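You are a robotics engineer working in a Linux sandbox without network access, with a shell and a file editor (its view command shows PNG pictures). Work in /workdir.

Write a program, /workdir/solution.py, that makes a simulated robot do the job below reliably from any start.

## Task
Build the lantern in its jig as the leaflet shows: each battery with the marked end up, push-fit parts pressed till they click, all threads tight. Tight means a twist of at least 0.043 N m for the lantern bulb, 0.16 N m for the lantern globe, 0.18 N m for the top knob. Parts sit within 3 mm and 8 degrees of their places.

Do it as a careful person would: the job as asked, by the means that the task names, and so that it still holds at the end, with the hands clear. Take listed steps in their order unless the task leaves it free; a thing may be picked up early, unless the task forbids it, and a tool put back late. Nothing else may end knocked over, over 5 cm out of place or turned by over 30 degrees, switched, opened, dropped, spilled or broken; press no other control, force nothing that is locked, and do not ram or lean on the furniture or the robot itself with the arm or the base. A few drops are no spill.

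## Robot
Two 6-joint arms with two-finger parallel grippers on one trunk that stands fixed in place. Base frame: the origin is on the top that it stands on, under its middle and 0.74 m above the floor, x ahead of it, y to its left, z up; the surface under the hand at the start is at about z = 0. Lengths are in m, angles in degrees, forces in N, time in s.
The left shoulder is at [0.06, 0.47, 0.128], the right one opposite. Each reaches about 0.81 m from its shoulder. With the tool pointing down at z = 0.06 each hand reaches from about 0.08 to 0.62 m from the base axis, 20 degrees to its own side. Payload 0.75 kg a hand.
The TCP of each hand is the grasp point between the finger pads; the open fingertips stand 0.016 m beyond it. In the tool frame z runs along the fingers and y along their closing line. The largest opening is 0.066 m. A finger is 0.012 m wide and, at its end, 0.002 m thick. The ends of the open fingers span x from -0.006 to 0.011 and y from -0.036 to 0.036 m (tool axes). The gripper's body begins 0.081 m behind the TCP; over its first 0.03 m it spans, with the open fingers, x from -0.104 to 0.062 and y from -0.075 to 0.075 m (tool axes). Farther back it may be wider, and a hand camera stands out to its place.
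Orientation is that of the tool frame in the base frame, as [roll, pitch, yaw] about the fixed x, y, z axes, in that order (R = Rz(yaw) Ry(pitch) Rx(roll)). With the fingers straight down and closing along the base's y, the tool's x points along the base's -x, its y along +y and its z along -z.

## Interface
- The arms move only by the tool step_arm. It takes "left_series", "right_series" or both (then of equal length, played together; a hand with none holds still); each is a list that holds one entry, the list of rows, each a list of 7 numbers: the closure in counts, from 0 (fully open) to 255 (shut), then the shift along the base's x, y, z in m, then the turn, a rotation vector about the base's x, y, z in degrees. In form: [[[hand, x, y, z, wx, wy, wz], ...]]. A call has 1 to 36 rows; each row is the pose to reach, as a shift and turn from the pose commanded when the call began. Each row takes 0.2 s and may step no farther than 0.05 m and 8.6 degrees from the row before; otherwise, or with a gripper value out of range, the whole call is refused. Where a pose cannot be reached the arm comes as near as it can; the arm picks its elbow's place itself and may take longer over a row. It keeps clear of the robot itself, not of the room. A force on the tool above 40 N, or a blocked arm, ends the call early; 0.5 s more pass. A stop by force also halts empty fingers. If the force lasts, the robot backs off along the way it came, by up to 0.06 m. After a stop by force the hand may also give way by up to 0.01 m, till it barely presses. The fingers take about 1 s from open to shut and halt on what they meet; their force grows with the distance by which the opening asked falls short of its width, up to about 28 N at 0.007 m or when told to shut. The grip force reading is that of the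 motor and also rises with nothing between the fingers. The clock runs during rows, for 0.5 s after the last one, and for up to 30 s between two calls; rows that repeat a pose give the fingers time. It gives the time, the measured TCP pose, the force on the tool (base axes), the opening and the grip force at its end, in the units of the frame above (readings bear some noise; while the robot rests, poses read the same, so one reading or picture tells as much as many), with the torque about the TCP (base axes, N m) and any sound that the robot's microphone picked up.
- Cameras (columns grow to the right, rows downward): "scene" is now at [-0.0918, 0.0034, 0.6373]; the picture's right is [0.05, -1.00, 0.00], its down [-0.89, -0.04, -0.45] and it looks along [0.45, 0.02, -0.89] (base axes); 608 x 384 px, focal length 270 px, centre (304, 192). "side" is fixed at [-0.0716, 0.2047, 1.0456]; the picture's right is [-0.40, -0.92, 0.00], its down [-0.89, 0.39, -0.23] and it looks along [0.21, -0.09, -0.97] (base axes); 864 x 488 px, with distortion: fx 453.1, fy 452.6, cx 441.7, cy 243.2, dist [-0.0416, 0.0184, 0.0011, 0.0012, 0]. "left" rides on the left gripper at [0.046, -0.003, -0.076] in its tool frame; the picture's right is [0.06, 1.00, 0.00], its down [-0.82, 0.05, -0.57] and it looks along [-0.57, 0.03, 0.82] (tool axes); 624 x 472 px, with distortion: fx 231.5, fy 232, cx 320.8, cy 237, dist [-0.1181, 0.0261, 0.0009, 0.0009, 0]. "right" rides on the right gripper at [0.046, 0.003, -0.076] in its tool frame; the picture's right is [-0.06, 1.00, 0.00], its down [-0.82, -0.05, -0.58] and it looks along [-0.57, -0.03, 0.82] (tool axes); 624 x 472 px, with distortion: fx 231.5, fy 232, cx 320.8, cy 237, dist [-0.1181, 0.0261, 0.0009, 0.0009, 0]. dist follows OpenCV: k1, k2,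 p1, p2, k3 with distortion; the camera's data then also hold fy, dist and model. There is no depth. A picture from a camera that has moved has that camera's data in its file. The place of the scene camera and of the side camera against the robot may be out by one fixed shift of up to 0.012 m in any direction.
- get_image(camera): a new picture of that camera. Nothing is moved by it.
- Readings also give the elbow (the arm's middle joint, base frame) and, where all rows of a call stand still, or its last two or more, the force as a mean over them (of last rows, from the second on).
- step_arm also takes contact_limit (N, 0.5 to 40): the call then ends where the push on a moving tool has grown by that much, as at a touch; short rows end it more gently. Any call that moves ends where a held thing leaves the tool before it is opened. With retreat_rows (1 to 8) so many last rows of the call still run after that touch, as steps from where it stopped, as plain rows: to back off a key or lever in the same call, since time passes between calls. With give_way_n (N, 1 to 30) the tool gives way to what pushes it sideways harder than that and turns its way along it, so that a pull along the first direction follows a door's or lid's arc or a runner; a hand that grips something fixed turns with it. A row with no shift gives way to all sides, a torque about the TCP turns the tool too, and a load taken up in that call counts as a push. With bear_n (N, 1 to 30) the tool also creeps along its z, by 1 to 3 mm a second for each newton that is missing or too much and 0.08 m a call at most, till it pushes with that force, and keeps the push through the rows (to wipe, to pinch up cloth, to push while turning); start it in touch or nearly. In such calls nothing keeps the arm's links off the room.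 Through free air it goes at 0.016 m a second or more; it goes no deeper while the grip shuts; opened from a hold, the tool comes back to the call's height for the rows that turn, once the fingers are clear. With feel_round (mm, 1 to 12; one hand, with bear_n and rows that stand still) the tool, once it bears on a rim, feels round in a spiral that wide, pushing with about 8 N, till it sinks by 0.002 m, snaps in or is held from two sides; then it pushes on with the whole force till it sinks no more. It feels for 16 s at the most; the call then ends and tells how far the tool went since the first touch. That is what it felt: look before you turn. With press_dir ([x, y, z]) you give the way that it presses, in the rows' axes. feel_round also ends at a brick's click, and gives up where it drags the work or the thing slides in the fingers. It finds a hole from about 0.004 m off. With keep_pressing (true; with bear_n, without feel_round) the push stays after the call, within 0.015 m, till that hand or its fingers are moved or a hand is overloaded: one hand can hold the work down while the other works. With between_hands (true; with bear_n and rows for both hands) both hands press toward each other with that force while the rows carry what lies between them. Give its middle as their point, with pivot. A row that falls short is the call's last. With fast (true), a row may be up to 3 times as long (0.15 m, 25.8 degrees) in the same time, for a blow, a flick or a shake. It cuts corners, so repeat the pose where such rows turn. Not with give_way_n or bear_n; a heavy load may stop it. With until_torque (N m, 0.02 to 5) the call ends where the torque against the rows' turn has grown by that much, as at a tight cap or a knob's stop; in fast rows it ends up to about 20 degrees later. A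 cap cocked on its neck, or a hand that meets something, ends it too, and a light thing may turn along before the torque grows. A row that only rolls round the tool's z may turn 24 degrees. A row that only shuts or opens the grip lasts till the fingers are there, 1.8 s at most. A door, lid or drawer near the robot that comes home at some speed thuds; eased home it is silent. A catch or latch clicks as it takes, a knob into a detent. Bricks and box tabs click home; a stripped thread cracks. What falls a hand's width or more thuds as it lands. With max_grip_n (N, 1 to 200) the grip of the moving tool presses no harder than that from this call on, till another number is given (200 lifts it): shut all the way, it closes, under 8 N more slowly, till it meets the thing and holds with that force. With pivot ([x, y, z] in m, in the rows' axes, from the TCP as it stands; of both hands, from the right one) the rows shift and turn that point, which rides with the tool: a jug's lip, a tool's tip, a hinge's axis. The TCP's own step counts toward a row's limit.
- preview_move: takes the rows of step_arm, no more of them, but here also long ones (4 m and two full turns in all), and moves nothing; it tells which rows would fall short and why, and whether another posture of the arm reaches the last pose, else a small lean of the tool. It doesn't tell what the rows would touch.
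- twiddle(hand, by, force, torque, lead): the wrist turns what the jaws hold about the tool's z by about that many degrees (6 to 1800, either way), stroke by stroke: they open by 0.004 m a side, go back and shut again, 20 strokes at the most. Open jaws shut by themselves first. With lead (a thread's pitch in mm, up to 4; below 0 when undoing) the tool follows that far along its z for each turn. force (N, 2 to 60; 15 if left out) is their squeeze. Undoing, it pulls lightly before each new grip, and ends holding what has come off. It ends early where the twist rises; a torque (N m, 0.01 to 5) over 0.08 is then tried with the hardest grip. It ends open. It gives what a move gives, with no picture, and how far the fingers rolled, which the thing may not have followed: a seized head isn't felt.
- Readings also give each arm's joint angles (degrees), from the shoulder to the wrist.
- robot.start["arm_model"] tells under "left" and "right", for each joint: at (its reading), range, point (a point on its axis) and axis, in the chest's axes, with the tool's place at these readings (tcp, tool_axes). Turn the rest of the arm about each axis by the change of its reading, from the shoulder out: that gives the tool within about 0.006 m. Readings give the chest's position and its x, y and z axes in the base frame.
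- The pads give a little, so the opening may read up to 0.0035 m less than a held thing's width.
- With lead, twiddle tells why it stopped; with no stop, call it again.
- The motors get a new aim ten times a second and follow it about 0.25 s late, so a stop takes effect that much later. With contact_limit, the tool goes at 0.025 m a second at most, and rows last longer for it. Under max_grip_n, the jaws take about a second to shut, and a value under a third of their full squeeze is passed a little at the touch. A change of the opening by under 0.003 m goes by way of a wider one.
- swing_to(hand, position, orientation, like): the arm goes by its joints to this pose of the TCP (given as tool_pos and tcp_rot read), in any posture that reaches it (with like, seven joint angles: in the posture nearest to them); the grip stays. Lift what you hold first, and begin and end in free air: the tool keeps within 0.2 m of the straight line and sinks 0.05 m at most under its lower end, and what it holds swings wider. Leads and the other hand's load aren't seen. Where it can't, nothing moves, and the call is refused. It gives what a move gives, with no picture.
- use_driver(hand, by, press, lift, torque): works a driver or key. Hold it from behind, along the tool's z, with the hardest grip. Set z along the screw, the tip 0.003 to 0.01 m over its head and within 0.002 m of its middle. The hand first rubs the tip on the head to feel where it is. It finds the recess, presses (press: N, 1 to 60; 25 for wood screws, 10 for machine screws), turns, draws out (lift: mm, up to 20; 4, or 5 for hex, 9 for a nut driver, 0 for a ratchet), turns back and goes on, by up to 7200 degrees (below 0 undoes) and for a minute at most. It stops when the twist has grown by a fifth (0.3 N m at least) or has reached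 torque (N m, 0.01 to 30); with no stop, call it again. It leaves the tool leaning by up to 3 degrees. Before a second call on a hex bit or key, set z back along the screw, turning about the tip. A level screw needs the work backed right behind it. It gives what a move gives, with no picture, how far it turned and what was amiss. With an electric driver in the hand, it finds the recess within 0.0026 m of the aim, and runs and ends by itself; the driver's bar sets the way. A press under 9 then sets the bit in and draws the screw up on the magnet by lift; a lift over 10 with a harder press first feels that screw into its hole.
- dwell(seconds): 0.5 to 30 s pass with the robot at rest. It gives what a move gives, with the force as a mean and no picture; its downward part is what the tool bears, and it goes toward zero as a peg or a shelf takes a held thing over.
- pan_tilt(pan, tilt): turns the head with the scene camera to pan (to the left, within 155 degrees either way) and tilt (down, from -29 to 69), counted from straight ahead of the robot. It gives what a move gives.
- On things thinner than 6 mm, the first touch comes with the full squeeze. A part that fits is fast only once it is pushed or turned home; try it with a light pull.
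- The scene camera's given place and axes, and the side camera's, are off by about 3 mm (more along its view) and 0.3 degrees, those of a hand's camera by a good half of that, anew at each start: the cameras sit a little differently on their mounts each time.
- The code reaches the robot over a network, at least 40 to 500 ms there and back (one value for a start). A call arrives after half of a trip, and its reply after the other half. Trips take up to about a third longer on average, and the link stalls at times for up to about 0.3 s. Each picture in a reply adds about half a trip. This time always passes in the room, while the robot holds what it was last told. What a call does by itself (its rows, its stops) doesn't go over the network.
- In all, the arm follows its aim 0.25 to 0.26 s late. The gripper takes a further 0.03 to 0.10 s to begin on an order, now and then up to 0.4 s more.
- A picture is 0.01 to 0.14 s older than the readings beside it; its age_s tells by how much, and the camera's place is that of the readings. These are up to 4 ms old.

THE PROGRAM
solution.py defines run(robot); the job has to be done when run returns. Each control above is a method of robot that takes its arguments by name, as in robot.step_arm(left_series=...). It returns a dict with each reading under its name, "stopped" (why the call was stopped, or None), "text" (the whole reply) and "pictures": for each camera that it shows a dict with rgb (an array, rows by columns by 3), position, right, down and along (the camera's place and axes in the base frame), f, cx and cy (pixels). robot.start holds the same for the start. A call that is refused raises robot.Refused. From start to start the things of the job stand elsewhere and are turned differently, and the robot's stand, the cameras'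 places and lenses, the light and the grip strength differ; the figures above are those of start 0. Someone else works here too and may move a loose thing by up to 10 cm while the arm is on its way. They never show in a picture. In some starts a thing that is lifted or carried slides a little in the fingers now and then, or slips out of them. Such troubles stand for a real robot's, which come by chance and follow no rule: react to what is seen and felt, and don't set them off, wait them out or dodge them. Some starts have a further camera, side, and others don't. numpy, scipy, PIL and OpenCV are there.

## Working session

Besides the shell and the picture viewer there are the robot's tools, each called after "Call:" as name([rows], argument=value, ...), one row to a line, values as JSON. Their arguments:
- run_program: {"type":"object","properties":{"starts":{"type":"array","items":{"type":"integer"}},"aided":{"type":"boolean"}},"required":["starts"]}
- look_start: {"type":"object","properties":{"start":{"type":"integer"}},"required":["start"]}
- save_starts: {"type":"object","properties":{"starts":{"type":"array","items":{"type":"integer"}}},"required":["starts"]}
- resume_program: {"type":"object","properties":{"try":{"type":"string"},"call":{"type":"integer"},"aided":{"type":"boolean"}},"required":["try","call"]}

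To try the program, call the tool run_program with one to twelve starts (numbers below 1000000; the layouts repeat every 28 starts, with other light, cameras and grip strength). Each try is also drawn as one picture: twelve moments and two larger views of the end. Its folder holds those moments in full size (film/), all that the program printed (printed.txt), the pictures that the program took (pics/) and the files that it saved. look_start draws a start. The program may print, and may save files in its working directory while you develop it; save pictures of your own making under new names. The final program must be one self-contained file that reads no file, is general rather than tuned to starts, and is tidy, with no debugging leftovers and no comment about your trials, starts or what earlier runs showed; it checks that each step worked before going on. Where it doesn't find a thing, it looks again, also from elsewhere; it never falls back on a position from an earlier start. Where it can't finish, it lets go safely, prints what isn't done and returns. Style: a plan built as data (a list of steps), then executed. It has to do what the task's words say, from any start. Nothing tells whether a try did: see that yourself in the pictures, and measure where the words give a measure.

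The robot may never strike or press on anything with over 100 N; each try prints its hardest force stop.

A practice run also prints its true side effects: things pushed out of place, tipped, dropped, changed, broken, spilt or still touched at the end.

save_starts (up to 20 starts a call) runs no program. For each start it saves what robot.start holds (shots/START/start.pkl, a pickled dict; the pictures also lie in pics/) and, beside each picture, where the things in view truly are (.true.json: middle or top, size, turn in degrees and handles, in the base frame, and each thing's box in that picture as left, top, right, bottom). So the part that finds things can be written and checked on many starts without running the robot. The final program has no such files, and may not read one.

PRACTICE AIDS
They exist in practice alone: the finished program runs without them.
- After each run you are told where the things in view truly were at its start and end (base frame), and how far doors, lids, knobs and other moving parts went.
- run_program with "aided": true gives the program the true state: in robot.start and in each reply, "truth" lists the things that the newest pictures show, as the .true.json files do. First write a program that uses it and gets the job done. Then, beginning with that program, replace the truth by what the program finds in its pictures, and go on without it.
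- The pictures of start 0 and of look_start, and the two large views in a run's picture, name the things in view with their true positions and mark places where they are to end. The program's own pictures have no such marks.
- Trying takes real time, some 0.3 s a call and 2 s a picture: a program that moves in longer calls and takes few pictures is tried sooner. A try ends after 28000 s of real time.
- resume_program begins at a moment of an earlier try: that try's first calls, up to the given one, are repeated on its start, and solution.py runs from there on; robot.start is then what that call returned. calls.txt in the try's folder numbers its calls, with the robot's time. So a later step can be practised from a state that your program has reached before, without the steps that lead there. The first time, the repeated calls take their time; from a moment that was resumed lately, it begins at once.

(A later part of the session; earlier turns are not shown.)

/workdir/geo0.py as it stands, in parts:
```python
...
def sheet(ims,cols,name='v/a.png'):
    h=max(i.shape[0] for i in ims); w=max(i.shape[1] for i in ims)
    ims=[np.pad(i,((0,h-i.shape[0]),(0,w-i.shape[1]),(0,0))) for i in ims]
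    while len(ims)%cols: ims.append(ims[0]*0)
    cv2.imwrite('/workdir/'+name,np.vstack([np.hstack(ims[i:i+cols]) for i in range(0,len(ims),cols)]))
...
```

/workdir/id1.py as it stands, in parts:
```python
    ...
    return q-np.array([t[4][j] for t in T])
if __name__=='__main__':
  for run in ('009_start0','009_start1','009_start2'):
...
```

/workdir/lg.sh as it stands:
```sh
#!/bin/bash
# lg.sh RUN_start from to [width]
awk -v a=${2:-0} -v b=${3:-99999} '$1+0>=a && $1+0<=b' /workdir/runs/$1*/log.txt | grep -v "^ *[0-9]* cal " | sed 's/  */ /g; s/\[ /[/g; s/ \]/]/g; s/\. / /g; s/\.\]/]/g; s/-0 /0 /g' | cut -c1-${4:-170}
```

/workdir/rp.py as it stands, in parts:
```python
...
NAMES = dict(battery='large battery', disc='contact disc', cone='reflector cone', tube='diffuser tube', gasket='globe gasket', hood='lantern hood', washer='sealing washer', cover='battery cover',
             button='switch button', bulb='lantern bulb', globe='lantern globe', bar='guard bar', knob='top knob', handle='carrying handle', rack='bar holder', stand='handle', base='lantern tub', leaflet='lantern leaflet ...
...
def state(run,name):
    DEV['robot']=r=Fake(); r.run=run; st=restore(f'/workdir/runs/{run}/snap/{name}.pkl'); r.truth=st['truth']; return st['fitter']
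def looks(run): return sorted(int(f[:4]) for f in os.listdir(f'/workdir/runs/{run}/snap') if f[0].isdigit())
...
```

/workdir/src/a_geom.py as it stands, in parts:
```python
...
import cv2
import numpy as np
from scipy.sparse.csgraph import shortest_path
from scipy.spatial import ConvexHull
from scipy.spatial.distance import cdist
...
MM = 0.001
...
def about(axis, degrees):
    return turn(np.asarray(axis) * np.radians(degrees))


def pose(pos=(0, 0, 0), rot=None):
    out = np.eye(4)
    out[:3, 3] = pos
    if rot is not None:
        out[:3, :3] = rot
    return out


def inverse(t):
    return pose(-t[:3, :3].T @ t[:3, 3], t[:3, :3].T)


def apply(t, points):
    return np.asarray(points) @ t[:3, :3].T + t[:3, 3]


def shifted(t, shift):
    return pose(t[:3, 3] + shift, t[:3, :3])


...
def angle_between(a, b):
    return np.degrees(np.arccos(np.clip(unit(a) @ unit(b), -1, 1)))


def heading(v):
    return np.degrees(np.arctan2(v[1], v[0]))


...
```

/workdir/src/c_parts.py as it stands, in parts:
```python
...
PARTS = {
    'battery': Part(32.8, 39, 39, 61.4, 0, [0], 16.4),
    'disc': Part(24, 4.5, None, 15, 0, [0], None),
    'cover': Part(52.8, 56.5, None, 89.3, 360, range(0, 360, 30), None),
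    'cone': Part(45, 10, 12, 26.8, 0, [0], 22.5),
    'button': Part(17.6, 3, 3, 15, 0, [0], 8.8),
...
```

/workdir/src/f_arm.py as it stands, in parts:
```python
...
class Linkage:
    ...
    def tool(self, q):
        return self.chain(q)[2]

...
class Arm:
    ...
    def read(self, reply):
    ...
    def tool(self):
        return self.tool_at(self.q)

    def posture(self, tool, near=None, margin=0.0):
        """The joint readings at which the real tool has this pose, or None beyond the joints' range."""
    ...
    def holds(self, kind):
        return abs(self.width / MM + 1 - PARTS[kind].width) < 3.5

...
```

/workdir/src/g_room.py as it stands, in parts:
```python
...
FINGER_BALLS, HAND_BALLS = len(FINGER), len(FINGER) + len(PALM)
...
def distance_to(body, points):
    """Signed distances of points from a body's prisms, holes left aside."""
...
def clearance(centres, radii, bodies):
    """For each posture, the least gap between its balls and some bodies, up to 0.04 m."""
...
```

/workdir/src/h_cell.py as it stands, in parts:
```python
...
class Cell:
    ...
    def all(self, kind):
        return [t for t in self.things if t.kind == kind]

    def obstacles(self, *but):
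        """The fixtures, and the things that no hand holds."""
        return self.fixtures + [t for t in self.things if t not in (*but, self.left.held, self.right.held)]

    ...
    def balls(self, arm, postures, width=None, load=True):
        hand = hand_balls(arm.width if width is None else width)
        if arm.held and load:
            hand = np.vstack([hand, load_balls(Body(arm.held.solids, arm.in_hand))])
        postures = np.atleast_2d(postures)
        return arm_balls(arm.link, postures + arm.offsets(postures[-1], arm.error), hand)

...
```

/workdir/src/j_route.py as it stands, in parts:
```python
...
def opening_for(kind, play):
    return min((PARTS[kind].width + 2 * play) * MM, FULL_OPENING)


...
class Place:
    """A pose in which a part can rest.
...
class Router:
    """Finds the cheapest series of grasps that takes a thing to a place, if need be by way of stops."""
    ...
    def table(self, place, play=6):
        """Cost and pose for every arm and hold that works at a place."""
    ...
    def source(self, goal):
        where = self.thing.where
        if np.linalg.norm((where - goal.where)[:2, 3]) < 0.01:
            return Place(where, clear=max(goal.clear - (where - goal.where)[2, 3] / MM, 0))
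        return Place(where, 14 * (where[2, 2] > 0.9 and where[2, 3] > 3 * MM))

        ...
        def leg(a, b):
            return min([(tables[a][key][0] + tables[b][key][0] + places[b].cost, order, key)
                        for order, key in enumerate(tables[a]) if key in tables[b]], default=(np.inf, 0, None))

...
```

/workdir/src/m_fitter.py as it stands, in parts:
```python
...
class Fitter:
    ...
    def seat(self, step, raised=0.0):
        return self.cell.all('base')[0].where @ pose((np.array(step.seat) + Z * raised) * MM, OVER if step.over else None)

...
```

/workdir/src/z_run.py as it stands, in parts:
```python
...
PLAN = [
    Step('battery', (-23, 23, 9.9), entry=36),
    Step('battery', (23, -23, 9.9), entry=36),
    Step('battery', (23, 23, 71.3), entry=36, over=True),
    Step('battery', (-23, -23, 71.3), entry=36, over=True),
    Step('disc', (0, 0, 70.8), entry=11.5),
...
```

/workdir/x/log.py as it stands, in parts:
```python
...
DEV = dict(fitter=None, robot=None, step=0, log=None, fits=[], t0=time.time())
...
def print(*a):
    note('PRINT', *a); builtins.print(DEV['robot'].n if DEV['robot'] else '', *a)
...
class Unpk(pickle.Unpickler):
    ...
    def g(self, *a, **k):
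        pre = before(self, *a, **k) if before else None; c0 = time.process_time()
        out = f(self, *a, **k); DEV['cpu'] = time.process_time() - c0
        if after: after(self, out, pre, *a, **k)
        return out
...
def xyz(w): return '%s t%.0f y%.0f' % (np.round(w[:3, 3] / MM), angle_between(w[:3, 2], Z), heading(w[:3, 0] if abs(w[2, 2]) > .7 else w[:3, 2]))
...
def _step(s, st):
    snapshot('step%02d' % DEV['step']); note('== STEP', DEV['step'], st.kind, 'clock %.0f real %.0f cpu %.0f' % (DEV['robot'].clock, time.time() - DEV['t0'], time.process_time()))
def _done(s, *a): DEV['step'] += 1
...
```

```bash
cd /workdir; sed -i 's#runs/$1\*/log.txt#runs/$1/log.txt#' lg.sh; ./lg.sh 038_start1 640 696 200 | grep -v "look_at"; echo; ./lg.sh 038_start3 700 928 170 | grep -v "look_at\|sighted\|lantern \[\|best\|>> heard: snap"; tail -3 runs/038_start1/calls.txt | cut -c1-300
```

```text
 640 hold [-0.1 -0.2 1.1] [0.1 1.7 0] a0.82/39 a0.83/39 a0.82/39 w 10.6
 640 lantern [-0.5 -0.1 -0][0 0 0.2] a0.40/52 seen [0 0 0]
 646 aligned [-0.4 0 11.5] F [-0.5 0.7 0]
 649 >> heard: snap
 649 lower True [-0.4 -2.2 1.6] lags 1.0:3N 1.5:3N 2.4:11N {'snap'}
 652 lantern [-0.7 -0.2 0][0 0 -0.1] a0.38/74 seen [0 0 0]
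 654 lantern [0 -0.4 0][0 0 0.2] a0.56/62 seen [-0.1 -0.8 0.4]
 656 lantern [0.2 -0.1 0][0 0 -0.1] a0.24/76 seen [0 0 0]
 658 FIND ['bar'] [257.7 156.3 91.7]
 662 best bar None cpu 6
 668 best bar [501 169 6] t90 y87 cpu 6
 668 confirm False [0.1 4.5 -0][0 0 0] a0.05/107
 668 LEG bar left hold 3 lean 45 cost 3.9 [362 -93 6] t0 y-55 -> SEAT cpu 9
 670 sighted bar True [2.9 1.6 -0][-0.6 -0.9 -0] a0.86/42
 676 hold [-7.4 1 13.6] [0.4 8.4 -0.5] SLID a0.79/40 a0.89/44 a0.87/45 w 10.6
 677 >> heard: pop
 684 hold [-6.8 -0.3 13.9] [-0.1 9.4 1.2] a0.49/48 a0.50/41 a0.46/39 w 11.8
 684 lantern [-0.1 0.5 0][0 0 -0.2] a0.33/40 seen [0 0 0]
 690 aligned [1.1 -0.1 11] F [-6.1 -2.5 0]
 694 lower False [2.8 -4.2 8] lags 3.5:7N 4.5:9N 7.0:10N 9.8:13N {'pop'}
 696 hold [-6.5 0.3 13.6] [0.9 10.1 -0.5] a0.41/49 a0.47/39 a0.44/44 w 12.2
 696 lantern [0.1 0.2 0][0 0 -0.3] a0.44/34 seen [0 0 0]

 700 aligned [0.2 -0.1 12.5] F [1 2.7 -1.5]
 703 lower False [1.2 1.7 8] lags 0.4:2N 5.2:10N 7.7:9N 
 705 hold [-2.7 0.2 4.3] [0.3 3.3 -0.1] a0.93/44 w 10.9
 708 aligned [0.3 -0.5 11.5] F [-1.4 -9.2 -2.3]
 709 >> the right tool went since the first touch: [0.0001, 0.0008, -0.0008] | heard: snap | stopped in row 6 (right hand): it sank and bears again, or is held from two s
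 713 lower True [0.2 3.9 -2.2] lags 1.6:1N 4.0:10N 6.4:8N 8.8:11N 
 719 confirm True [-1 -0.8 -0.6][-1 0 -0.1] a0.96/26
 719 == STEP 14 bar clock 1216 real 2594 cpu 353
 719 LEG bar right hold 3 lean 45 cost 1.9 [377 -68 6] t0 y89 -> SEAT cpu 3
 730 hold [0.3 0.5 0.9] [-0.8 1.4 1] a0.79/25 a0.76/28 a0.85/27 w 10.7
 733 hold [0.1 0.3 0.9] [-0.7 -0.7 0.9] a0.70/41 a0.82/41 a0.82/41 w 10.7
 739 aligned [1.7 -1.4 14] F [-0.8 -3.5 -2.9]
 745 lower False [2.7 3.3 6.2] lags -0.5:2N 1.3:3N 0.3:6N 2.8:3N 5.0:10N 7.4:9N 
 747 hold [0 0.4 0.3] [-0.1 -0.3 0.3] a0.90/39 w 10.7
 753 aligned [4.3 -0.6 16.8] F [0.3 3 0]
 754 lower False [3.6 -0.9 20.2] lags 1.9:-4N 
 756 hold [0 0.3 0.4] [-0.1 -0.3 0.3] a0.90/40 w 10.7
 762 aligned [7.5 -0.5 24] F [0 -0.9 -5.7]
 769 lower True [6 -1.3 -37.5] lags -9.6:-3N -6.8:0N -7.9:-1N -4.9:-0N -4.2:-1N -2.5:1N 
 779 FIND ['bar'] [371.4 60.5 119.8]
 783 confirm False [-7 -12.2 -0][0 -0.1 0] a0.15/81
 783 LEG bar right hold 3 lean 45 cost 1.9 [377 -113 7] t0 y74 -> SEAT cpu 3
 796 hold [0.6 0.4 0.2] [-0.1 -1 0.5] a0.74/38 a0.74/39 a0.77/39 w 10.9
 804 hold [0.7 0.3 0.3] [0.1 -1.6 0.3] a0.84/40 a0.89/41 a0.89/41 w 10.9
 810 aligned [12 -0.9 33.5] F [-2.6 -4.7 -4.2]
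 811 lower False [12.1 0.4 49.8] lags 0.1:-4N 
 813 hold [0.7 0.3 0.1] [0.2 -1.7 0.2] a0.83/40 a0.85/41 a0.88/41 w 10.9
 819 aligned [22.4 -0.8 49.9] F [-5.6 -9 -4.8]
 820 lower False [24.4 -1.1 85.8] lags 2.4:-7N 
 822 hold [0.7 0.4 0.2] [0.4 -1.7 0] a0.77/39 a0.78/41 a0.78/41 w 10.9
 822 PRINT bar: the bar cannot be set down as it lies in the hand
 830 hold [0.9 0.4 0.1] [0.4 -1.6 -0] a0.71/38 a0.73/39 a0.51/43 w 10.9
 833 aligned [-0.3 -0.1 16.7] F [-6 -4.6 0]
 838 lower True [0.2 1 -0.2] lags 0.5:4N 0.4:3N -0.5:3N 0.8:2N 2.8:4N 
 841 LEG bar right hold 4 lean 52 cost 2.1 [377 -117 6] t3 y104 -> SEAT cpu 2
 851 hold [0.7 0.3 -0.6] [-0.8 -2.1 0.8] a0.64/42 a0.59/42 a0.66/38 w 10.9
 859 hold [0.7 0.4 -0.2] [-0.6 -2.1 0.6] a0.67/42 a0.91/34 a0.89/35 w 10.9
 865 aligned [12.3 -0.7 33.8] F [4.3 4.9 2.8]
 866 lower False [12.1 0 49.9] lags -0.5:-4N 
 868 hold [1.7 0.5 -2.3] [-0.4 -5.3 0.3] SLID a0.60/42 a0.95/43 a0.95/42 w 10.9
 874 aligned [23.7 -0.1 49.7] F [-3.8 -4.3 -5.8]
 875 lower False [24.4 0.7 84.9] lags 2.0:-7N 
 877 hold [1.6 0.4 -2.1] [-0.3 -5.2 0.2] a0.91/42 w 10.9
 877 PRINT bar: the bar cannot be set down as it lies in the hand
 884 hold [4.6 0.3 -7.3] [-0.3 -8.2 0.2] SLID a0.64/43 a0.81/43 a0.81/43 w 10.9
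 890 aligned [1.1 0.1 16.7] F [1.6 2.6 -1.1]
 893 lower False [-0.4 3.5 14.7] lags 3.6:8N 6.0:7N 8.1:10N 
 893 PRINT bar: the bar meets something on its way down
 900 hold [5.1 0.2 -8.4] [-0.2 -6.7 0] a0.71/43 a0.72/43 a0.72/43 w 10.9
 903 aligned [-0.6 0.1 16.5] F [-5.7 -3.8 -1.2]
 909 lower True [-0.1 2.5 2] lags 0.6:3N -0.2:3N 0.4:5N 3.0:6N 5.1:8N 7.6:10N 
 912 LEG bar right hold 11 lean -45 cost 2.2 [377 -116 6] t4 y-76 -> SEAT cpu 2
 914 FIND ['bar'] [377 -116.1 6.3]
 927 PRINT bar: no hand can bring it to its place
 928 PRINT bar: no hand can bring it to its place
887 1963.1 s step_arm
888 1965.3 s step_arm
889 1969.4 s step_arm
```

```bash
cd /workdir; ./lg.sh 038_start7 640 800 170 | grep -v "look_at\|sighted\|best\|>> heard: snap"; ./lg.sh 038_start7 1100 1160 170 | grep "LEG\|PRINT\|lower"; ./lg.sh 038_start11 882 1145 150 | grep "LEG\|PRINT\|lower\|SLID\|STEP"
```

```text
 644 hold [-0.7 1.3 0.8] [0.4 0.4 -0.5] a0.81/44 a0.83/43 a0.83/43 w 10.6
 648 hold [-0.6 1.4 0.8] [0.3 0.4 -0.4] a0.91/44 w 10.6
 648 lantern [0 -0.5 0][0 0 0.2] a0.88/342 seen [-0.2 -0.2 0.6]
 651 aligned [-0.5 -0.5 12.7] F [-1.4 -4.6 -4.5]
 657 lower True [-0.3 0.3 0.9] lags 1.8:6N 3.9:6N 6.0:11N 4.3:3N 4.6:3N 5.5:8N {'snap'}
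 660 lantern [0.2 -0.3 0][0 0 0.1] a0.83/319 seen [-1.3 -0.9 0.1]
 663 lantern [0.1 -0.2 -0][0 0 -0.3] a0.83/388 seen [-0.9 1.2 -0.8]
 665 lantern [0.1 0.2 -0][0 0 -0.2] a0.84/364 seen [-0.8 0.8 -0.5]
 665 confirm True [-0.1 0.1 1.8][-0.6 -1.5 -0] a0.89/24
 665 == STEP 13 bar clock 1027 real 2302 cpu 272
 665 LEG bar left hold 3 lean 45 cost 5.0 [393 -87 6] t0 y-54 -> SEAT cpu 16
 675 hold [0.7 -0.8 0.1] [-0.2 0.8 0.3] a0.80/41 a0.79/41 a0.80/41 w 10.6
 680 hold [0.6 -0.6 0.3] [0 1 0.1] a0.86/40 w 10.6
 680 lantern [-0.2 0.2 -0][0 0 0.2] a0.53/134 seen [-0.2 1 -0.7]
 686 aligned [0.6 -1.1 15.2] F [2.8 -4.4 0.6]
 692 lower True [0.9 1 -1.2] lags -1.5:2N -0.1:5N -0.8:4N 0.5:1N 0.9:5N 1.9:8N {'snap'}
 695 lantern [-0.1 -0.1 -0][0 0 -0.4] a0.46/123 seen [-0.4 0.2 -0.4]
 697 lantern [-0.1 0.5 -0][0 0 -0.5] a0.23/139 seen [0 0 0]
 697 confirm True [0.9 0.3 -1.4][-2.8 1.5 1.7] a0.63/19
 697 == STEP 14 bar clock 1079 real 2381 cpu 291
 697 LEG bar right hold 6 lean 60 cost 2.5 [398 -131 6] t0 y-9 -> SEAT cpu 8
 712 hold [-0.5 1.4 0.1] [0.6 -0.6 -0.7] a0.89/27 w 10.6
 720 hold [-0.6 1.3 0.4] [0.4 -1.1 -0.4] a0.97/26 w 10.6
 720 lantern [-0.2 0.1 0][0 0 0.3] a0.40/46 seen [0 0 0]
 726 aligned [5.9 4.5 38.1] F [3.9 5.2 -0.4]
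 727 lower False [7 5 63.2] lags 6.8:-5N 
 729 hold [-0.5 1.3 0.2] [0.4 -1 -0.4] a0.91/26 w 10.6
 729 lantern [-0.1 0 -0][0 0 0] a1.00/1 seen [0 0 0]
 735 aligned [10.3 7.1 53.6] F [5.3 7.6 1.1]
 736 lower False [11 6.5 91.6] lags 1.0:-6N 
 738 hold [-0.4 1.2 0.2] [0.3 -1 -0.1] a0.99/26 w 10.6
 738 lantern [0 0 0][0 0 0] a0.00/0 seen [0 0 0]
 738 PRINT bar: the bar cannot be set down as it lies in the hand
 747 hold [0 1.2 0.1] [0.1 -0.2 0.1] a0.89/24 w 10.6
 749 aligned [0.1 -0.4 16.9] F [-2.4 -6.4 0.7]
 754 lower True [0.8 0.1 -0.6] lags 0.4:5N 0.8:2N 0.8:2N 0.4:2N 2.3:5N 
 757 LEG bar right hold 4 lean 52 cost 2.8 [399 -131 6] t1 y-9 -> SEAT cpu 7
 766 hold [-4 1.2 5.7] [0.4 2.9 -0.5] SLID a0.74/42 a0.89/43 a0.89/43 w 10.6
 774 hold [-3.9 1.3 5.8] [0.2 3 -0.4] a0.97/43 w 10.6
 774 lantern [0.3 0.3 0][0 0 0.3] a0.37/64 seen [0 0 0]
 780 aligned [5.6 3.8 34.8] F [6.9 10.7 3.2]
 781 lower False [4.6 3.7 57.8] lags 4.0:-5N 
 783 hold [-3.9 1.3 5.8] [0.2 3.1 -0.2] a0.98/43 w 10.6
 783 lantern [-0.3 0 -0][0 0 0] a0.21/15 seen [0 0 0]
 783 PRINT bar: the bar cannot be set down as it lies in the hand
 790 hold [-3.6 1.3 5.7] [0.1 3.1 -0.2] a0.91/43 w 10.6
 795 aligned [0.3 -0.5 16.9] F [1.9 5.9 -1.1]
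1107 LEG bar right hold 3 lean 45 cost 4.0 [401 -130 6] t1 y21 -> SEAT cpu 8
1116 LEG bar right hold 3 lean 45 cost 4.0 [401 -130 6] t2 y21 -> SEAT cpu 8
1125 LEG bar right hold 3 lean 45 cost 4.0 [401 -130 7] t2 y21 -> SEAT cpu 8
1134 LEG bar right hold 3 lean 45 cost 4.0 [401 -130 7] t2 y21 -> SEAT cpu 7
1143 LEG bar right hold 3 lean 45 cost 4.0 [401 -129 7] t2 y21 -> SEAT cpu 7
1152 PRINT Stopped: the bar could not be fitted
1153 PRINT steps done 14 clock 1721 real 3478 cpu 444
 886 lower False [-0.2 -1.1 8.2] lags 0.7:2N 0.5:2N 0.7:3N 3.0:5N 5.2:9N 
 908 lower True [0.9 -1.6 -78] lags -5.5:0N -3.1:-2N -2.9:0N -0.5:-2N -6.1:4N -3.7:-1N -3.3:-1N 0.7:-2N -5.8:4N -3.2:-3N -0.9:2N 1.4:7N 4.0:10N 
 915 == STEP 15 bar clock 1559 real 3104 cpu 384
 915 LEG bar right hold 2 lean 30 cost 4.0 [410 -74 7] t0 y56 -> [402 -30 7] t0 y56 cpu 9
 936 hold [-3.6 -0.6 3.8] [0 3.7 -0.1] SLID a0.72/39 a0.86/40 a0.84/40 w 10.4
 943 lower True [0.8 1.6 -0.7] lags -0.8:3N -0.8:2N 1.2:1N 2.2:8N 
 946 LEG bar left hold 3 lean 45 cost 2.5 [401 -31 7] t1 y-34 -> SEAT cpu 8
 974 lower False [1.6 -2.3 10.1] lags 0.7:4N 3.1:6N 5.4:8N 7.8:10N 
 987 lower False [0.3 0.6 9] lags -0.4:2N 1.8:3N 1.9:4N 4.3:6N 6.7:8N 
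 989 PRINT bar: the bar cannot be set down as it lies in the hand
1006 lower True [0.9 -1.9 -1.1] lags -1.7:3N 1.9:4N -0.9:2N -0.4:1N 1.9:8N 
1009 LEG bar left hold 3 lean 45 cost 3.5 [402 -32 7] t1 y-34 -> SEAT cpu 7
1034 lower False [-0.1 -1 9.5] lags 1.5:3N 2.1:2N 3.9:4N 6.4:7N 
1046 lower False [0.5 -0.4 8.5] lags -1.2:3N 1.0:5N 3.7:6N 5.8:8N 
1048 PRINT bar: the bar cannot be set down as it lies in the hand
1066 lower True [-0.4 -1.4 -0.7] lags -0.5:4N 0.6:1N -0.6:5N 2.3:3N 
1069 LEG bar left hold 2 lean 30 cost 3.7 [402 -33 7] t2 y-49 -> SEAT cpu 8
1079 hold [-3.6 -0.9 6.4] [-0.5 4.2 0.2] SLID a0.55/41 a0.74/42 a0.74/42 w 10.6
1093 lower False [0.4 -2.1 7.2] lags -1.1:2N 2.4:9N 4.8:8N 7.5:11N 
1130 lower True [-1 -0.1 -50.3] lags -0.8:2N 0.2:1N 0.8:2N 0.3:2N -0.2:2N -0.1:3N 0.1:3N 0.1:3N 0.2:2N 0.1:1N 1.0:2N -0.9:2N 1.3:3N -0.7:2N 0.8:2N -0.
1143 PRINT bar: no hand can bring it to its place
1144 PRINT bar: no hand can bring it to its place
1145 PRINT bar: no hand can bring it to its place
```

```bash
cd /workdir; cat > t.py <<'E'
from rp import *
for run,ns in (('038_start3',(733,747,756,804,813,822)),('038_start7',(720,729,738,774,783)),('038_start5',(658,669,700)),('038_start11',(740,750))):
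    for n in ns:
        F=state(run,'%04d'%n); a=F.leg.arm
        print(run,n,a.name,np.round(np.degrees(a.q),1),'cmd-q',np.round(np.degrees(a.command-a.q),1),'tcp',np.round(a.tool[:3,3]/MM),'reply',a.reply[a.name+'_joint angles'])
E
python3 t.py; ./lg.sh 038_start7 1107 1125 170
```

```text
038_start3 733 right [63.8 20.9 77.1 -6.1 35.   7.6] cmd-q [-0.1 -1.5  0.7  0.6 -0.3 -0.3] tcp [343.  62. 207.] reply [64.0, 20.8, 0.0, 77.0, -6.1, 35.2, 7.6]
038_start3 747 right [63.1 21.5 74.2 -3.  38.4  4.1] cmd-q [ 0.1 -1.2 -0.5  0.   0.4 -0.1] tcp [345.  62. 215.] reply [63.2, 21.5, 0.0, 74.1, -3.0, 38.5, 4.1]
038_start3 756 right [61.9 21.7 72.2 -0.8 39.8  1.8] cmd-q [ 0.2 -1.3 -0.3 -0.1  0.3  0.2] tcp [353.  61. 224.] reply [62.0, 21.6, 0.0, 72.2, -0.8, 39.9, 1.9]
038_start3 804 right [62.1 22.  71.9 -1.3 40.7  2.6] cmd-q [ 0.1 -1.2  0.1 -0.3  0.3  0.2] tcp [352.  60. 221.] reply [62.2, 22.0, 0.0, 71.8, -1.3, 40.9, 2.7]
038_start3 813 right [58.6 25.2 60.2  1.8 50.2 -1.6] cmd-q [ 0.1 -1.5  0.6  0.2 -0.3 -0.2] tcp [383.  56. 253.] reply [58.7, 25.2, 0.0, 60.1, 1.8, 50.4, -1.5]
038_start3 822 right [54.5 31.9 41.   5.5 62.6 -5.7] cmd-q [ 0.1 -1.4  0.6 -0.1 -0.1  0. ] tcp [419.  51. 295.] reply [54.5, 32.0, 0.0, 40.8, 5.4, 62.8, -5.7]
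038_start7 720 right [ 55.4  22.3  79.2  13.   19.8 -12.2] cmd-q [-0.1 -1.2  0.4 -0.3  0.   0.2] tcp [393.  73. 220.] reply [55.5, 22.2, 0.0, 79.1, 12.4, 20.0, -11.7]
038_start7 729 right [ 54.2  25.2  67.9  12.8  28.6 -12.4] cmd-q [ 0.2 -0.1  0.4 -0.4 -0.1  0.3] tcp [412.  82. 254.] reply [54.3, 25.2, 0.0, 67.7, 12.4, 28.9, -12.1]
038_start7 738 right [ 52.6  30.7  51.4  13.   39.8 -12.4] cmd-q [ 0.2 -1.3  0.4 -0.2 -0.1 -0. ] tcp [434.  92. 292.] reply [52.8, 30.7, 0.0, 51.2, 12.6, 40.1, -12.2]
038_start7 774 right [55.7 22.3 76.1  9.5 27.6 -9.3] cmd-q [-0.1 -0.  -0.1 -0.   0.4 -0. ] tcp [389.  69. 222.] reply [55.8, 22.3, 0.0, 76.0, 9.1, 27.9, -9.0]
038_start7 783 right [54.7 26.1 63.2  9.3 37.5 -9.5] cmd-q [-0.1 -1.2  0.5 -0.1 -0.2 -0.2] tcp [407.  79. 257.] reply [54.8, 26.1, 0.0, 63.0, 8.9, 37.8, -9.3]
038_start5 658 right [ 72.3  32.1  63.8 -19.   32.4  21.2] cmd-q [-0.1 -1.2  0.2  0.4 -0.1 -0.3] tcp [300. 152. 205.] reply [72.4, 32.3, 0.0, 63.4, -18.9, 32.7, 21.0]
038_start5 669 right [ 72.3  32.7  61.3 -17.4  35.7  20.3] cmd-q [-0.  -1.2 -0.7  0.   0.7 -0.3] tcp [300. 152. 209.] reply [72.4, 32.9, 0.0, 60.9, -17.3, 36.0, 20.0]
038_start5 700 right [58.7 24.3 76.1  2.  27.2 -4.1] cmd-q [-0.1 -1.2  0.5 -0.1 -0.1  0.1] tcp [389.  69. 206.] reply [58.8, 24.4, 0.0, 75.8, 2.0, 27.5, -4.1]
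038_start11 740 right [61.8 30.1 69.5 -6.6 21.4  9.6] cmd-q [-0.2 -1.2  0.3  0.2 -0.2 -0.2] tcp [384. 114. 207.] reply [61.8, 30.2, 0.0, 69.2, -7.0, 21.6, 9.9]
038_start11 750 right [61.1 30.4 68.2 -3.6 22.4  6.8] cmd-q [ 0.2 -1.  -0.8 -0.6  0.6  0.6] tcp [389. 114. 211.] reply [61.1, 30.6, 0.0, 67.9, -3.8, 22.5, 6.9]
1107 look_at [463 365 0] left
1107 best hood [439 430 -1] t0 y83 cpu 2
1107 LEG bar right hold 3 lean 45 cost 4.0 [401 -130 6] t1 y21 -> SEAT cpu 8
1110 sighted bar True [-0.2 0 0.2][0 -0.4 -0] a0.76/42
1110 displaced ['hood'] [439 430 -1] t0 y83[0.3 -0.5 -1.6][-0.7 0.7 -0] a0.22/55
1110 FIND ['hood'] [438.7 429.5 -0.9]
1114 look_at [439 431 0] left
1116 look_at [463 365 0] left
1116 best hood [439 429 -1] t0 y83 cpu 2
1116 LEG bar right hold 3 lean 45 cost 4.0 [401 -130 6] t2 y21 -> SEAT cpu 8
1119 sighted bar True [0.3 0.1 0.2][0.1 -0.2 -0] a0.83/42
1119 displaced ['hood'] [439 429 -1] t0 y83[-0.6 1.1 3.5][0.9 -0.9 0.4] a0.36/65
1119 FIND ['hood'] [438.9 429.1 -0.9]
1123 look_at [439 428 0] left
1125 look_at [463 362 0] left
1125 best hood [439 429 -1] t0 y83 cpu 2
1125 LEG bar right hold 3 lean 45 cost 4.0 [401 -130 7] t2 y21 -> SEAT cpu 8
```

```bash
cd /workdir; python3 - <<'E'
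s=open('src/a_geom.py').read()
s=s.replace('''def inverse(t):
    return pose(-t[:3, :3].T @ t[:3, 3], t[:3, :3].T)


''','').replace("import numpy as np\n","import numpy as np\nfrom numpy.linalg import inv as inverse\n")
open('src/a_geom.py','w').write(s)
E
cat > t.py <<'E'
from rp import *
def centre(kind,w): return apply(w,Z*{'bar':103.5,'handle':75.5}.get(kind,PARTS[kind].top)*MM/2)
def true_of(kind,c,tr):
    L=[t for t in tr or [] if t['name']==NAMES[kind]]
    return min(L,key=lambda t:np.linalg.norm(t['centre']-c),default=None)
for run in ['038_start%d'%s for s in (1,3,5,6,7,10,11)]+['034_start4']:
    off=None; out=[]; last=None
    for n in looks(run):
        F=state(run,'%04d'%n); tr=DEV['robot'].truth; leg=F and F.leg
        if not leg: continue
        k=leg.thing.kind
        if not leg.arm.held:
            continue
        w=leg.arm.tool@leg.anchor; c=centre(k,w); t=true_of(k,c,tr)
        if t is None or np.linalg.norm(t['centre']-c)>.04: continue
        out.append((n,k,leg.grasp.hold.lean,(t['centre']-c)/MM,t.get('tilt'),angle_between(w[:3,2],Z),leg.arm.name))
    for arm in ('left','right'):
        D=np.array([o[3] for o in out if o[-1]==arm]); 
        if not len(D): continue
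        med=np.median(D,0); print(run,arm,len(D),'median',med,'mad',np.median(np.abs(D-med),0))
        for o in out:
            if o[-1]==arm and (np.linalg.norm(o[3]-med)>3.6 or abs(o[4]-o[5])>4): print('    ',o[0],o[1],o[2],o[3]-med,'tilt',o[4],round(o[5]))
E
python3 t.py
```

```text
038_start1 left 41 median [-2.3  2.7 -0.2] mad [0.9 0.6 0.7]
     684 bar 45 [-7.6  3.6  2.9] tilt 11 0
     696 bar 45 [-7.4  3.5  2.9] tilt 14 2
     748 bar 52 [-2.8  2.2 -0.8] tilt 3 1
038_start1 right 7 median [-1.8  1.6  0.5] mad [0.3 0.6 0.6]
038_start3 left 43 median [-4.   3.7  0.5] mad [0.6 0.4 0.6]
     580 globe -45 [-0.4  0.3 -4.4] tilt 3 3
038_start3 right 23 median [-2.9  4.2  0.4] mad [1.1 1.5 0.6]
     176 battery -45 [ 1.7 -3.4 -3.8] tilt 178 177
     355 button 15 [ 3.9 -0.1  0.4] tilt 0 0
     479 tube 15 [ 5.5 -4.3  0.4] tilt 0 0
     529 gasket 0 [-0.3 -4.3 -0.2] tilt 2 2
     900 bar 52 [ 1.5  2.4 -2.1] tilt 10 4
038_start5 left 40 median [-4.3 -3.5  0.5] mad [0.5 0.4 0.5]
     78 battery 0 [ 0.3  0.2 -4.3] tilt 1 1
     834 hood 0 [-0.1 -0.1 -3.7] tilt 0 0
038_start5 right 13 median [-3.  -1.8  0.1] mad [0.2 0.5 0.5]
038_start6 left 23 median [2.4 0.5 0.9] mad [0.7 1.  0.5]
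     141 battery 45 [3.5 1.7 0.8] tilt 90 91
     169 battery -38 [3.2 1.4 0.9] tilt 92 91
038_start6 right 2 median [2.5 2.3 0.7] mad [0.2 0.4 0.4]
038_start7 left 36 median [ 1.3 -4.3  0.1] mad [0.5 0.6 0.4]
038_start7 right 12 median [ 0.3 -1.   0.2] mad [1.  0.6 0.6]
     557 globe 15 [-3.7 -0.8  0.5] tilt 0 0
038_start10 left 23 median [-2.9 -2.2  0.4] mad [0.6 0.7 0.4]
     190 battery 15 [ 0.2  1.  -3.8] tilt 1 1
038_start11 left 48 median [0.7 0.3 0.4] mad [0.8 1.1 0.5]
     297 disc 0 [ 5.  -1.3 -0.6] tilt 0 0
     301 disc 0 [ 4.1 -1.2  0.1] tilt 0 1
     456 bulb 30 [-3.8  0.9  0.8] tilt 0 0
     594 gasket 30 [-3.6  0.6  0.4] tilt 0 0
038_start11 right 2 median [0.6 0.2 0.3] mad [0.  1.9 0. ]
```

```bash
cd /workdir; cat > t.py <<'E'
from rp import *
def plan_view(F,name):
    im=np.full((700,1000,3),235,np.uint8); g=np.stack(np.meshgrid(np.linspace(.65,-.05,700),np.linspace(.6,-.4,1000),indexing='ij'),-1)[::2,::2]
    small=np.full(g.shape[:2]+(3,),235,np.uint8)
    for z in (0.002,.03,.06,.1,.15,.2):
        for b in F.cell.obstacles():
            small[distance_to(b,np.dstack([g,np.full(g.shape[:2],z)]))<(0 if getattr(b,'kind','')!='leaflet' else .004)]=(200-z*900,120,60+z*900)
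    small=cv2.resize(small,None,fx=1.3,fy=1.3)
    for t in F.cell.things:
        if not t.fitted: cv2.putText(small,t.kind,(int((.6-t.where[1,3])*650),int((.65-t.where[0,3])*650)),0,.4,(0,0,0))
    return small
if __name__=='__main__':
  ims=[]
  for run,st,kind in (('038_start6',9,'tube'),('038_start10',7,'button')):
    F=state(run,'step%02d'%st); th=F.cell.all(kind)[0]; R=Router(F.cell,th); step=PLAN[st]
    goal=Place(F.seat(step),step.entry,step.clear)
    print(run,xyz(th.where),'src',[(a.name,R.holds[n].lean,round(c,1)) for (a,n),(c,_) in R.table(R.source(goal)).items()],'goal',[(a.name,R.holds[n].lean,round(c,1)) for (a,n),(c,_) in R.table(goal,2.5).items()])
    for arm in F.cell.arms:
      for n,h in enumerate(R.holds[:10]):
        best=[]
        for ang in range(0,360,15):
            tool=th.where@pose(rot=about(Z,ang))@inverse(h.in_hand); q=arm.posture(tool,margin=.06); q2=arm.posture(shifted(tool,Z*.06),margin=.06)
            if q is None or q2 is None or tool[2,2]>-.45: continue
            c,r=F.cell.balls(arm,[q],opening_for(kind,6),False); 
            d=[(clearance(c[:,s],r[s]+w,[b])[0],getattr(b,'kind','fix'),nm) for b in F.cell.obstacles(th) for s,w,nm in ((slice(0,FINGER_BALLS),0,'finger'),(slice(FINGER_BALLS,HAND_BALLS),.008,'palm'),(slice(HAND_BALLS,None),.008,'arm'))]
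            best.append((min(d),round(heading(-tool[:3,0]))))
        if best: b=max(best); print('  ',arm.name,h.lean,'%.1f'%(b[0][0]/MM),b[0][1:],b[1],len(best))
    ims.append(plan_view(F,run))
  sheet(ims,2)
E
cp t.py pv.py; python3 t.py
```

```text
038_start6 [401. -33.  -0.] t0 y-2 src [] goal [('left', 0, np.float64(0.5)), ('left', 15, np.float64(0.6)), ('left', 30, np.float64(0.8)), ('left', 45, np.float64(0.9)), ('left', 52, np.float64(1.1)), ('left', 60, np.float64(1.2)), ('left', -15, np.float64(0.7)), ('left', -38, np.float64(0.9)), ('left', -45, np.float64(1.0)), ('right', 45, np.float64(1.5)), ('right', 52, np.float64(1.2)), ('right', 60, np.float64(1.5)), ('right', -38, np.float64(2.6)), ('right', -45, np.float64(1.7))]
   left 15 -1.8 ('fix', 'arm') -63 6
   left 30 -1.6 ('fix', 'arm') -122 10
   left 45 -1.2 ('fix', 'arm') -108 9
   left 52 -2.1 ('cover', 'palm') -108 8
   left 60 -1.6 ('cover', 'palm') -108 8
   left -15 -1.7 ('fix', 'arm') 73 7
   left -38 -1.9 ('leaflet', 'palm') 72 9
   left -45 -10.1 ('leaflet', 'palm') 72 9
   right 0 -1.4 ('fix', 'arm') -107 22
   right 15 -0.4 ('fix', 'arm') 118 16
   right 30 -5.1 ('handle', 'finger') 118 14
   right 45 -13.7 ('bar', 'finger') -3 11
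   right 52 -14.4 ('bar', 'finger') -3 12
   right 60 -14.2 ('bar', 'finger') -3 12
   right -15 -0.3 ('fix', 'arm') -62 14
   right -38 -11.6 ('bar', 'finger') 177 13
   right -45 -14.4 ('bar', 'palm') 177 11
038_start10 [462.  79.  -0.] t0 y6 src [] goal [('left', 0, np.float64(1.0)), ('left', 15, np.float64(1.1)), ('left', 30, np.float64(1.2)), ('left', 45, np.float64(1.5)), ('left', 52, np.float64(1.6)), ('left', 52, np.float64(1.8)), ('left', 60, np.float64(1.9)), ('left', 60, np.float64(2.0)), ('left', -15, np.float64(1.2)), ('left', -38, np.float64(1.4)), ('left', -38, np.float64(1.5)), ('left', -45, np.float64(1.5)), ('left', -45, np.float64(1.6)), ('right', 45, np.float64(4.8)), ('right', 52, np.float64(4.2)), ('right', 52, np.float64(3.6)), ('right', -38, np.float64(5.9)), ('right', -38, np.float64(5.2)), ('right', -45, np.float64(4.9)), ('right', -45, np.float64(4.2))]
   left 0 -7.4 ('cover', 'palm') 21 22
   left 15 -1.5 ('fix', 'arm') -114 15
   left 30 -5.8 ('leaflet', 'palm') -114 14
   left 45 -14.5 ('cover', 'palm') -99 11
   left 52 -13.5 ('cover', 'palm') -99 10
   left 52 -13.2 ('cover', 'palm') -99 10
   left 60 -17.1 ('leaflet', 'palm') -99 11
   left 60 -17.3 ('leaflet', 'palm') -99 11
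   left -15 -11.3 ('cover', 'palm') 81 14
   left -38 -15.6 ('leaflet', 'palm') 81 13
   right 30 -16.4 ('cover', 'palm') 66 3
   right 45 -18.7 ('handle', 'palm') 96 6
   right 52 -35.0 ('bar', 'palm') 66 6
   right 52 -36.5 ('bar', 'palm') 66 6
   right 60 -39.5 ('cover', 'palm') 36 6
   right 60 -38.7 ('cover', 'palm') 36 6
   right -38 -35.4 ('cover', 'palm') -144 5
```

View /workdir/v/a.png

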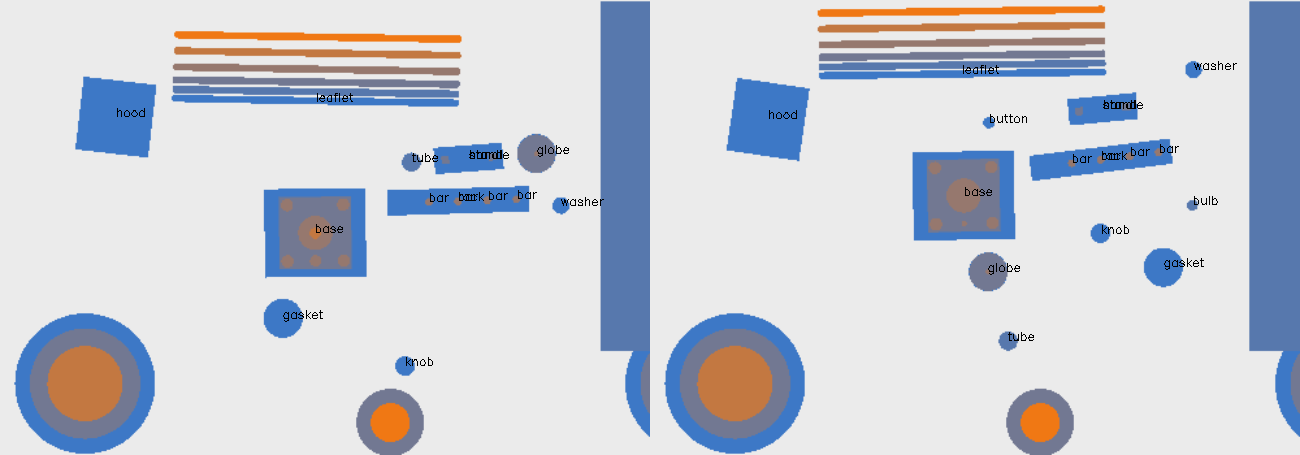

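```bash
cd /workdir; wc -l src/*.py
```

```text
    84 src/a_geom.py
   233 src/b_solid.py
   125 src/c_parts.py
   140 src/d_view.py
    94 src/e_fit.py
   213 src/f_arm.py
    75 src/g_room.py
   206 src/h_cell.py
   138 src/i_find.py
   250 src/i_scout.py
   154 src/j_route.py
   157 src/k_leg.py
    94 src/l_screw.py
   157 src/m_fitter.py
    36 src/z_run.py
  2156 total
```

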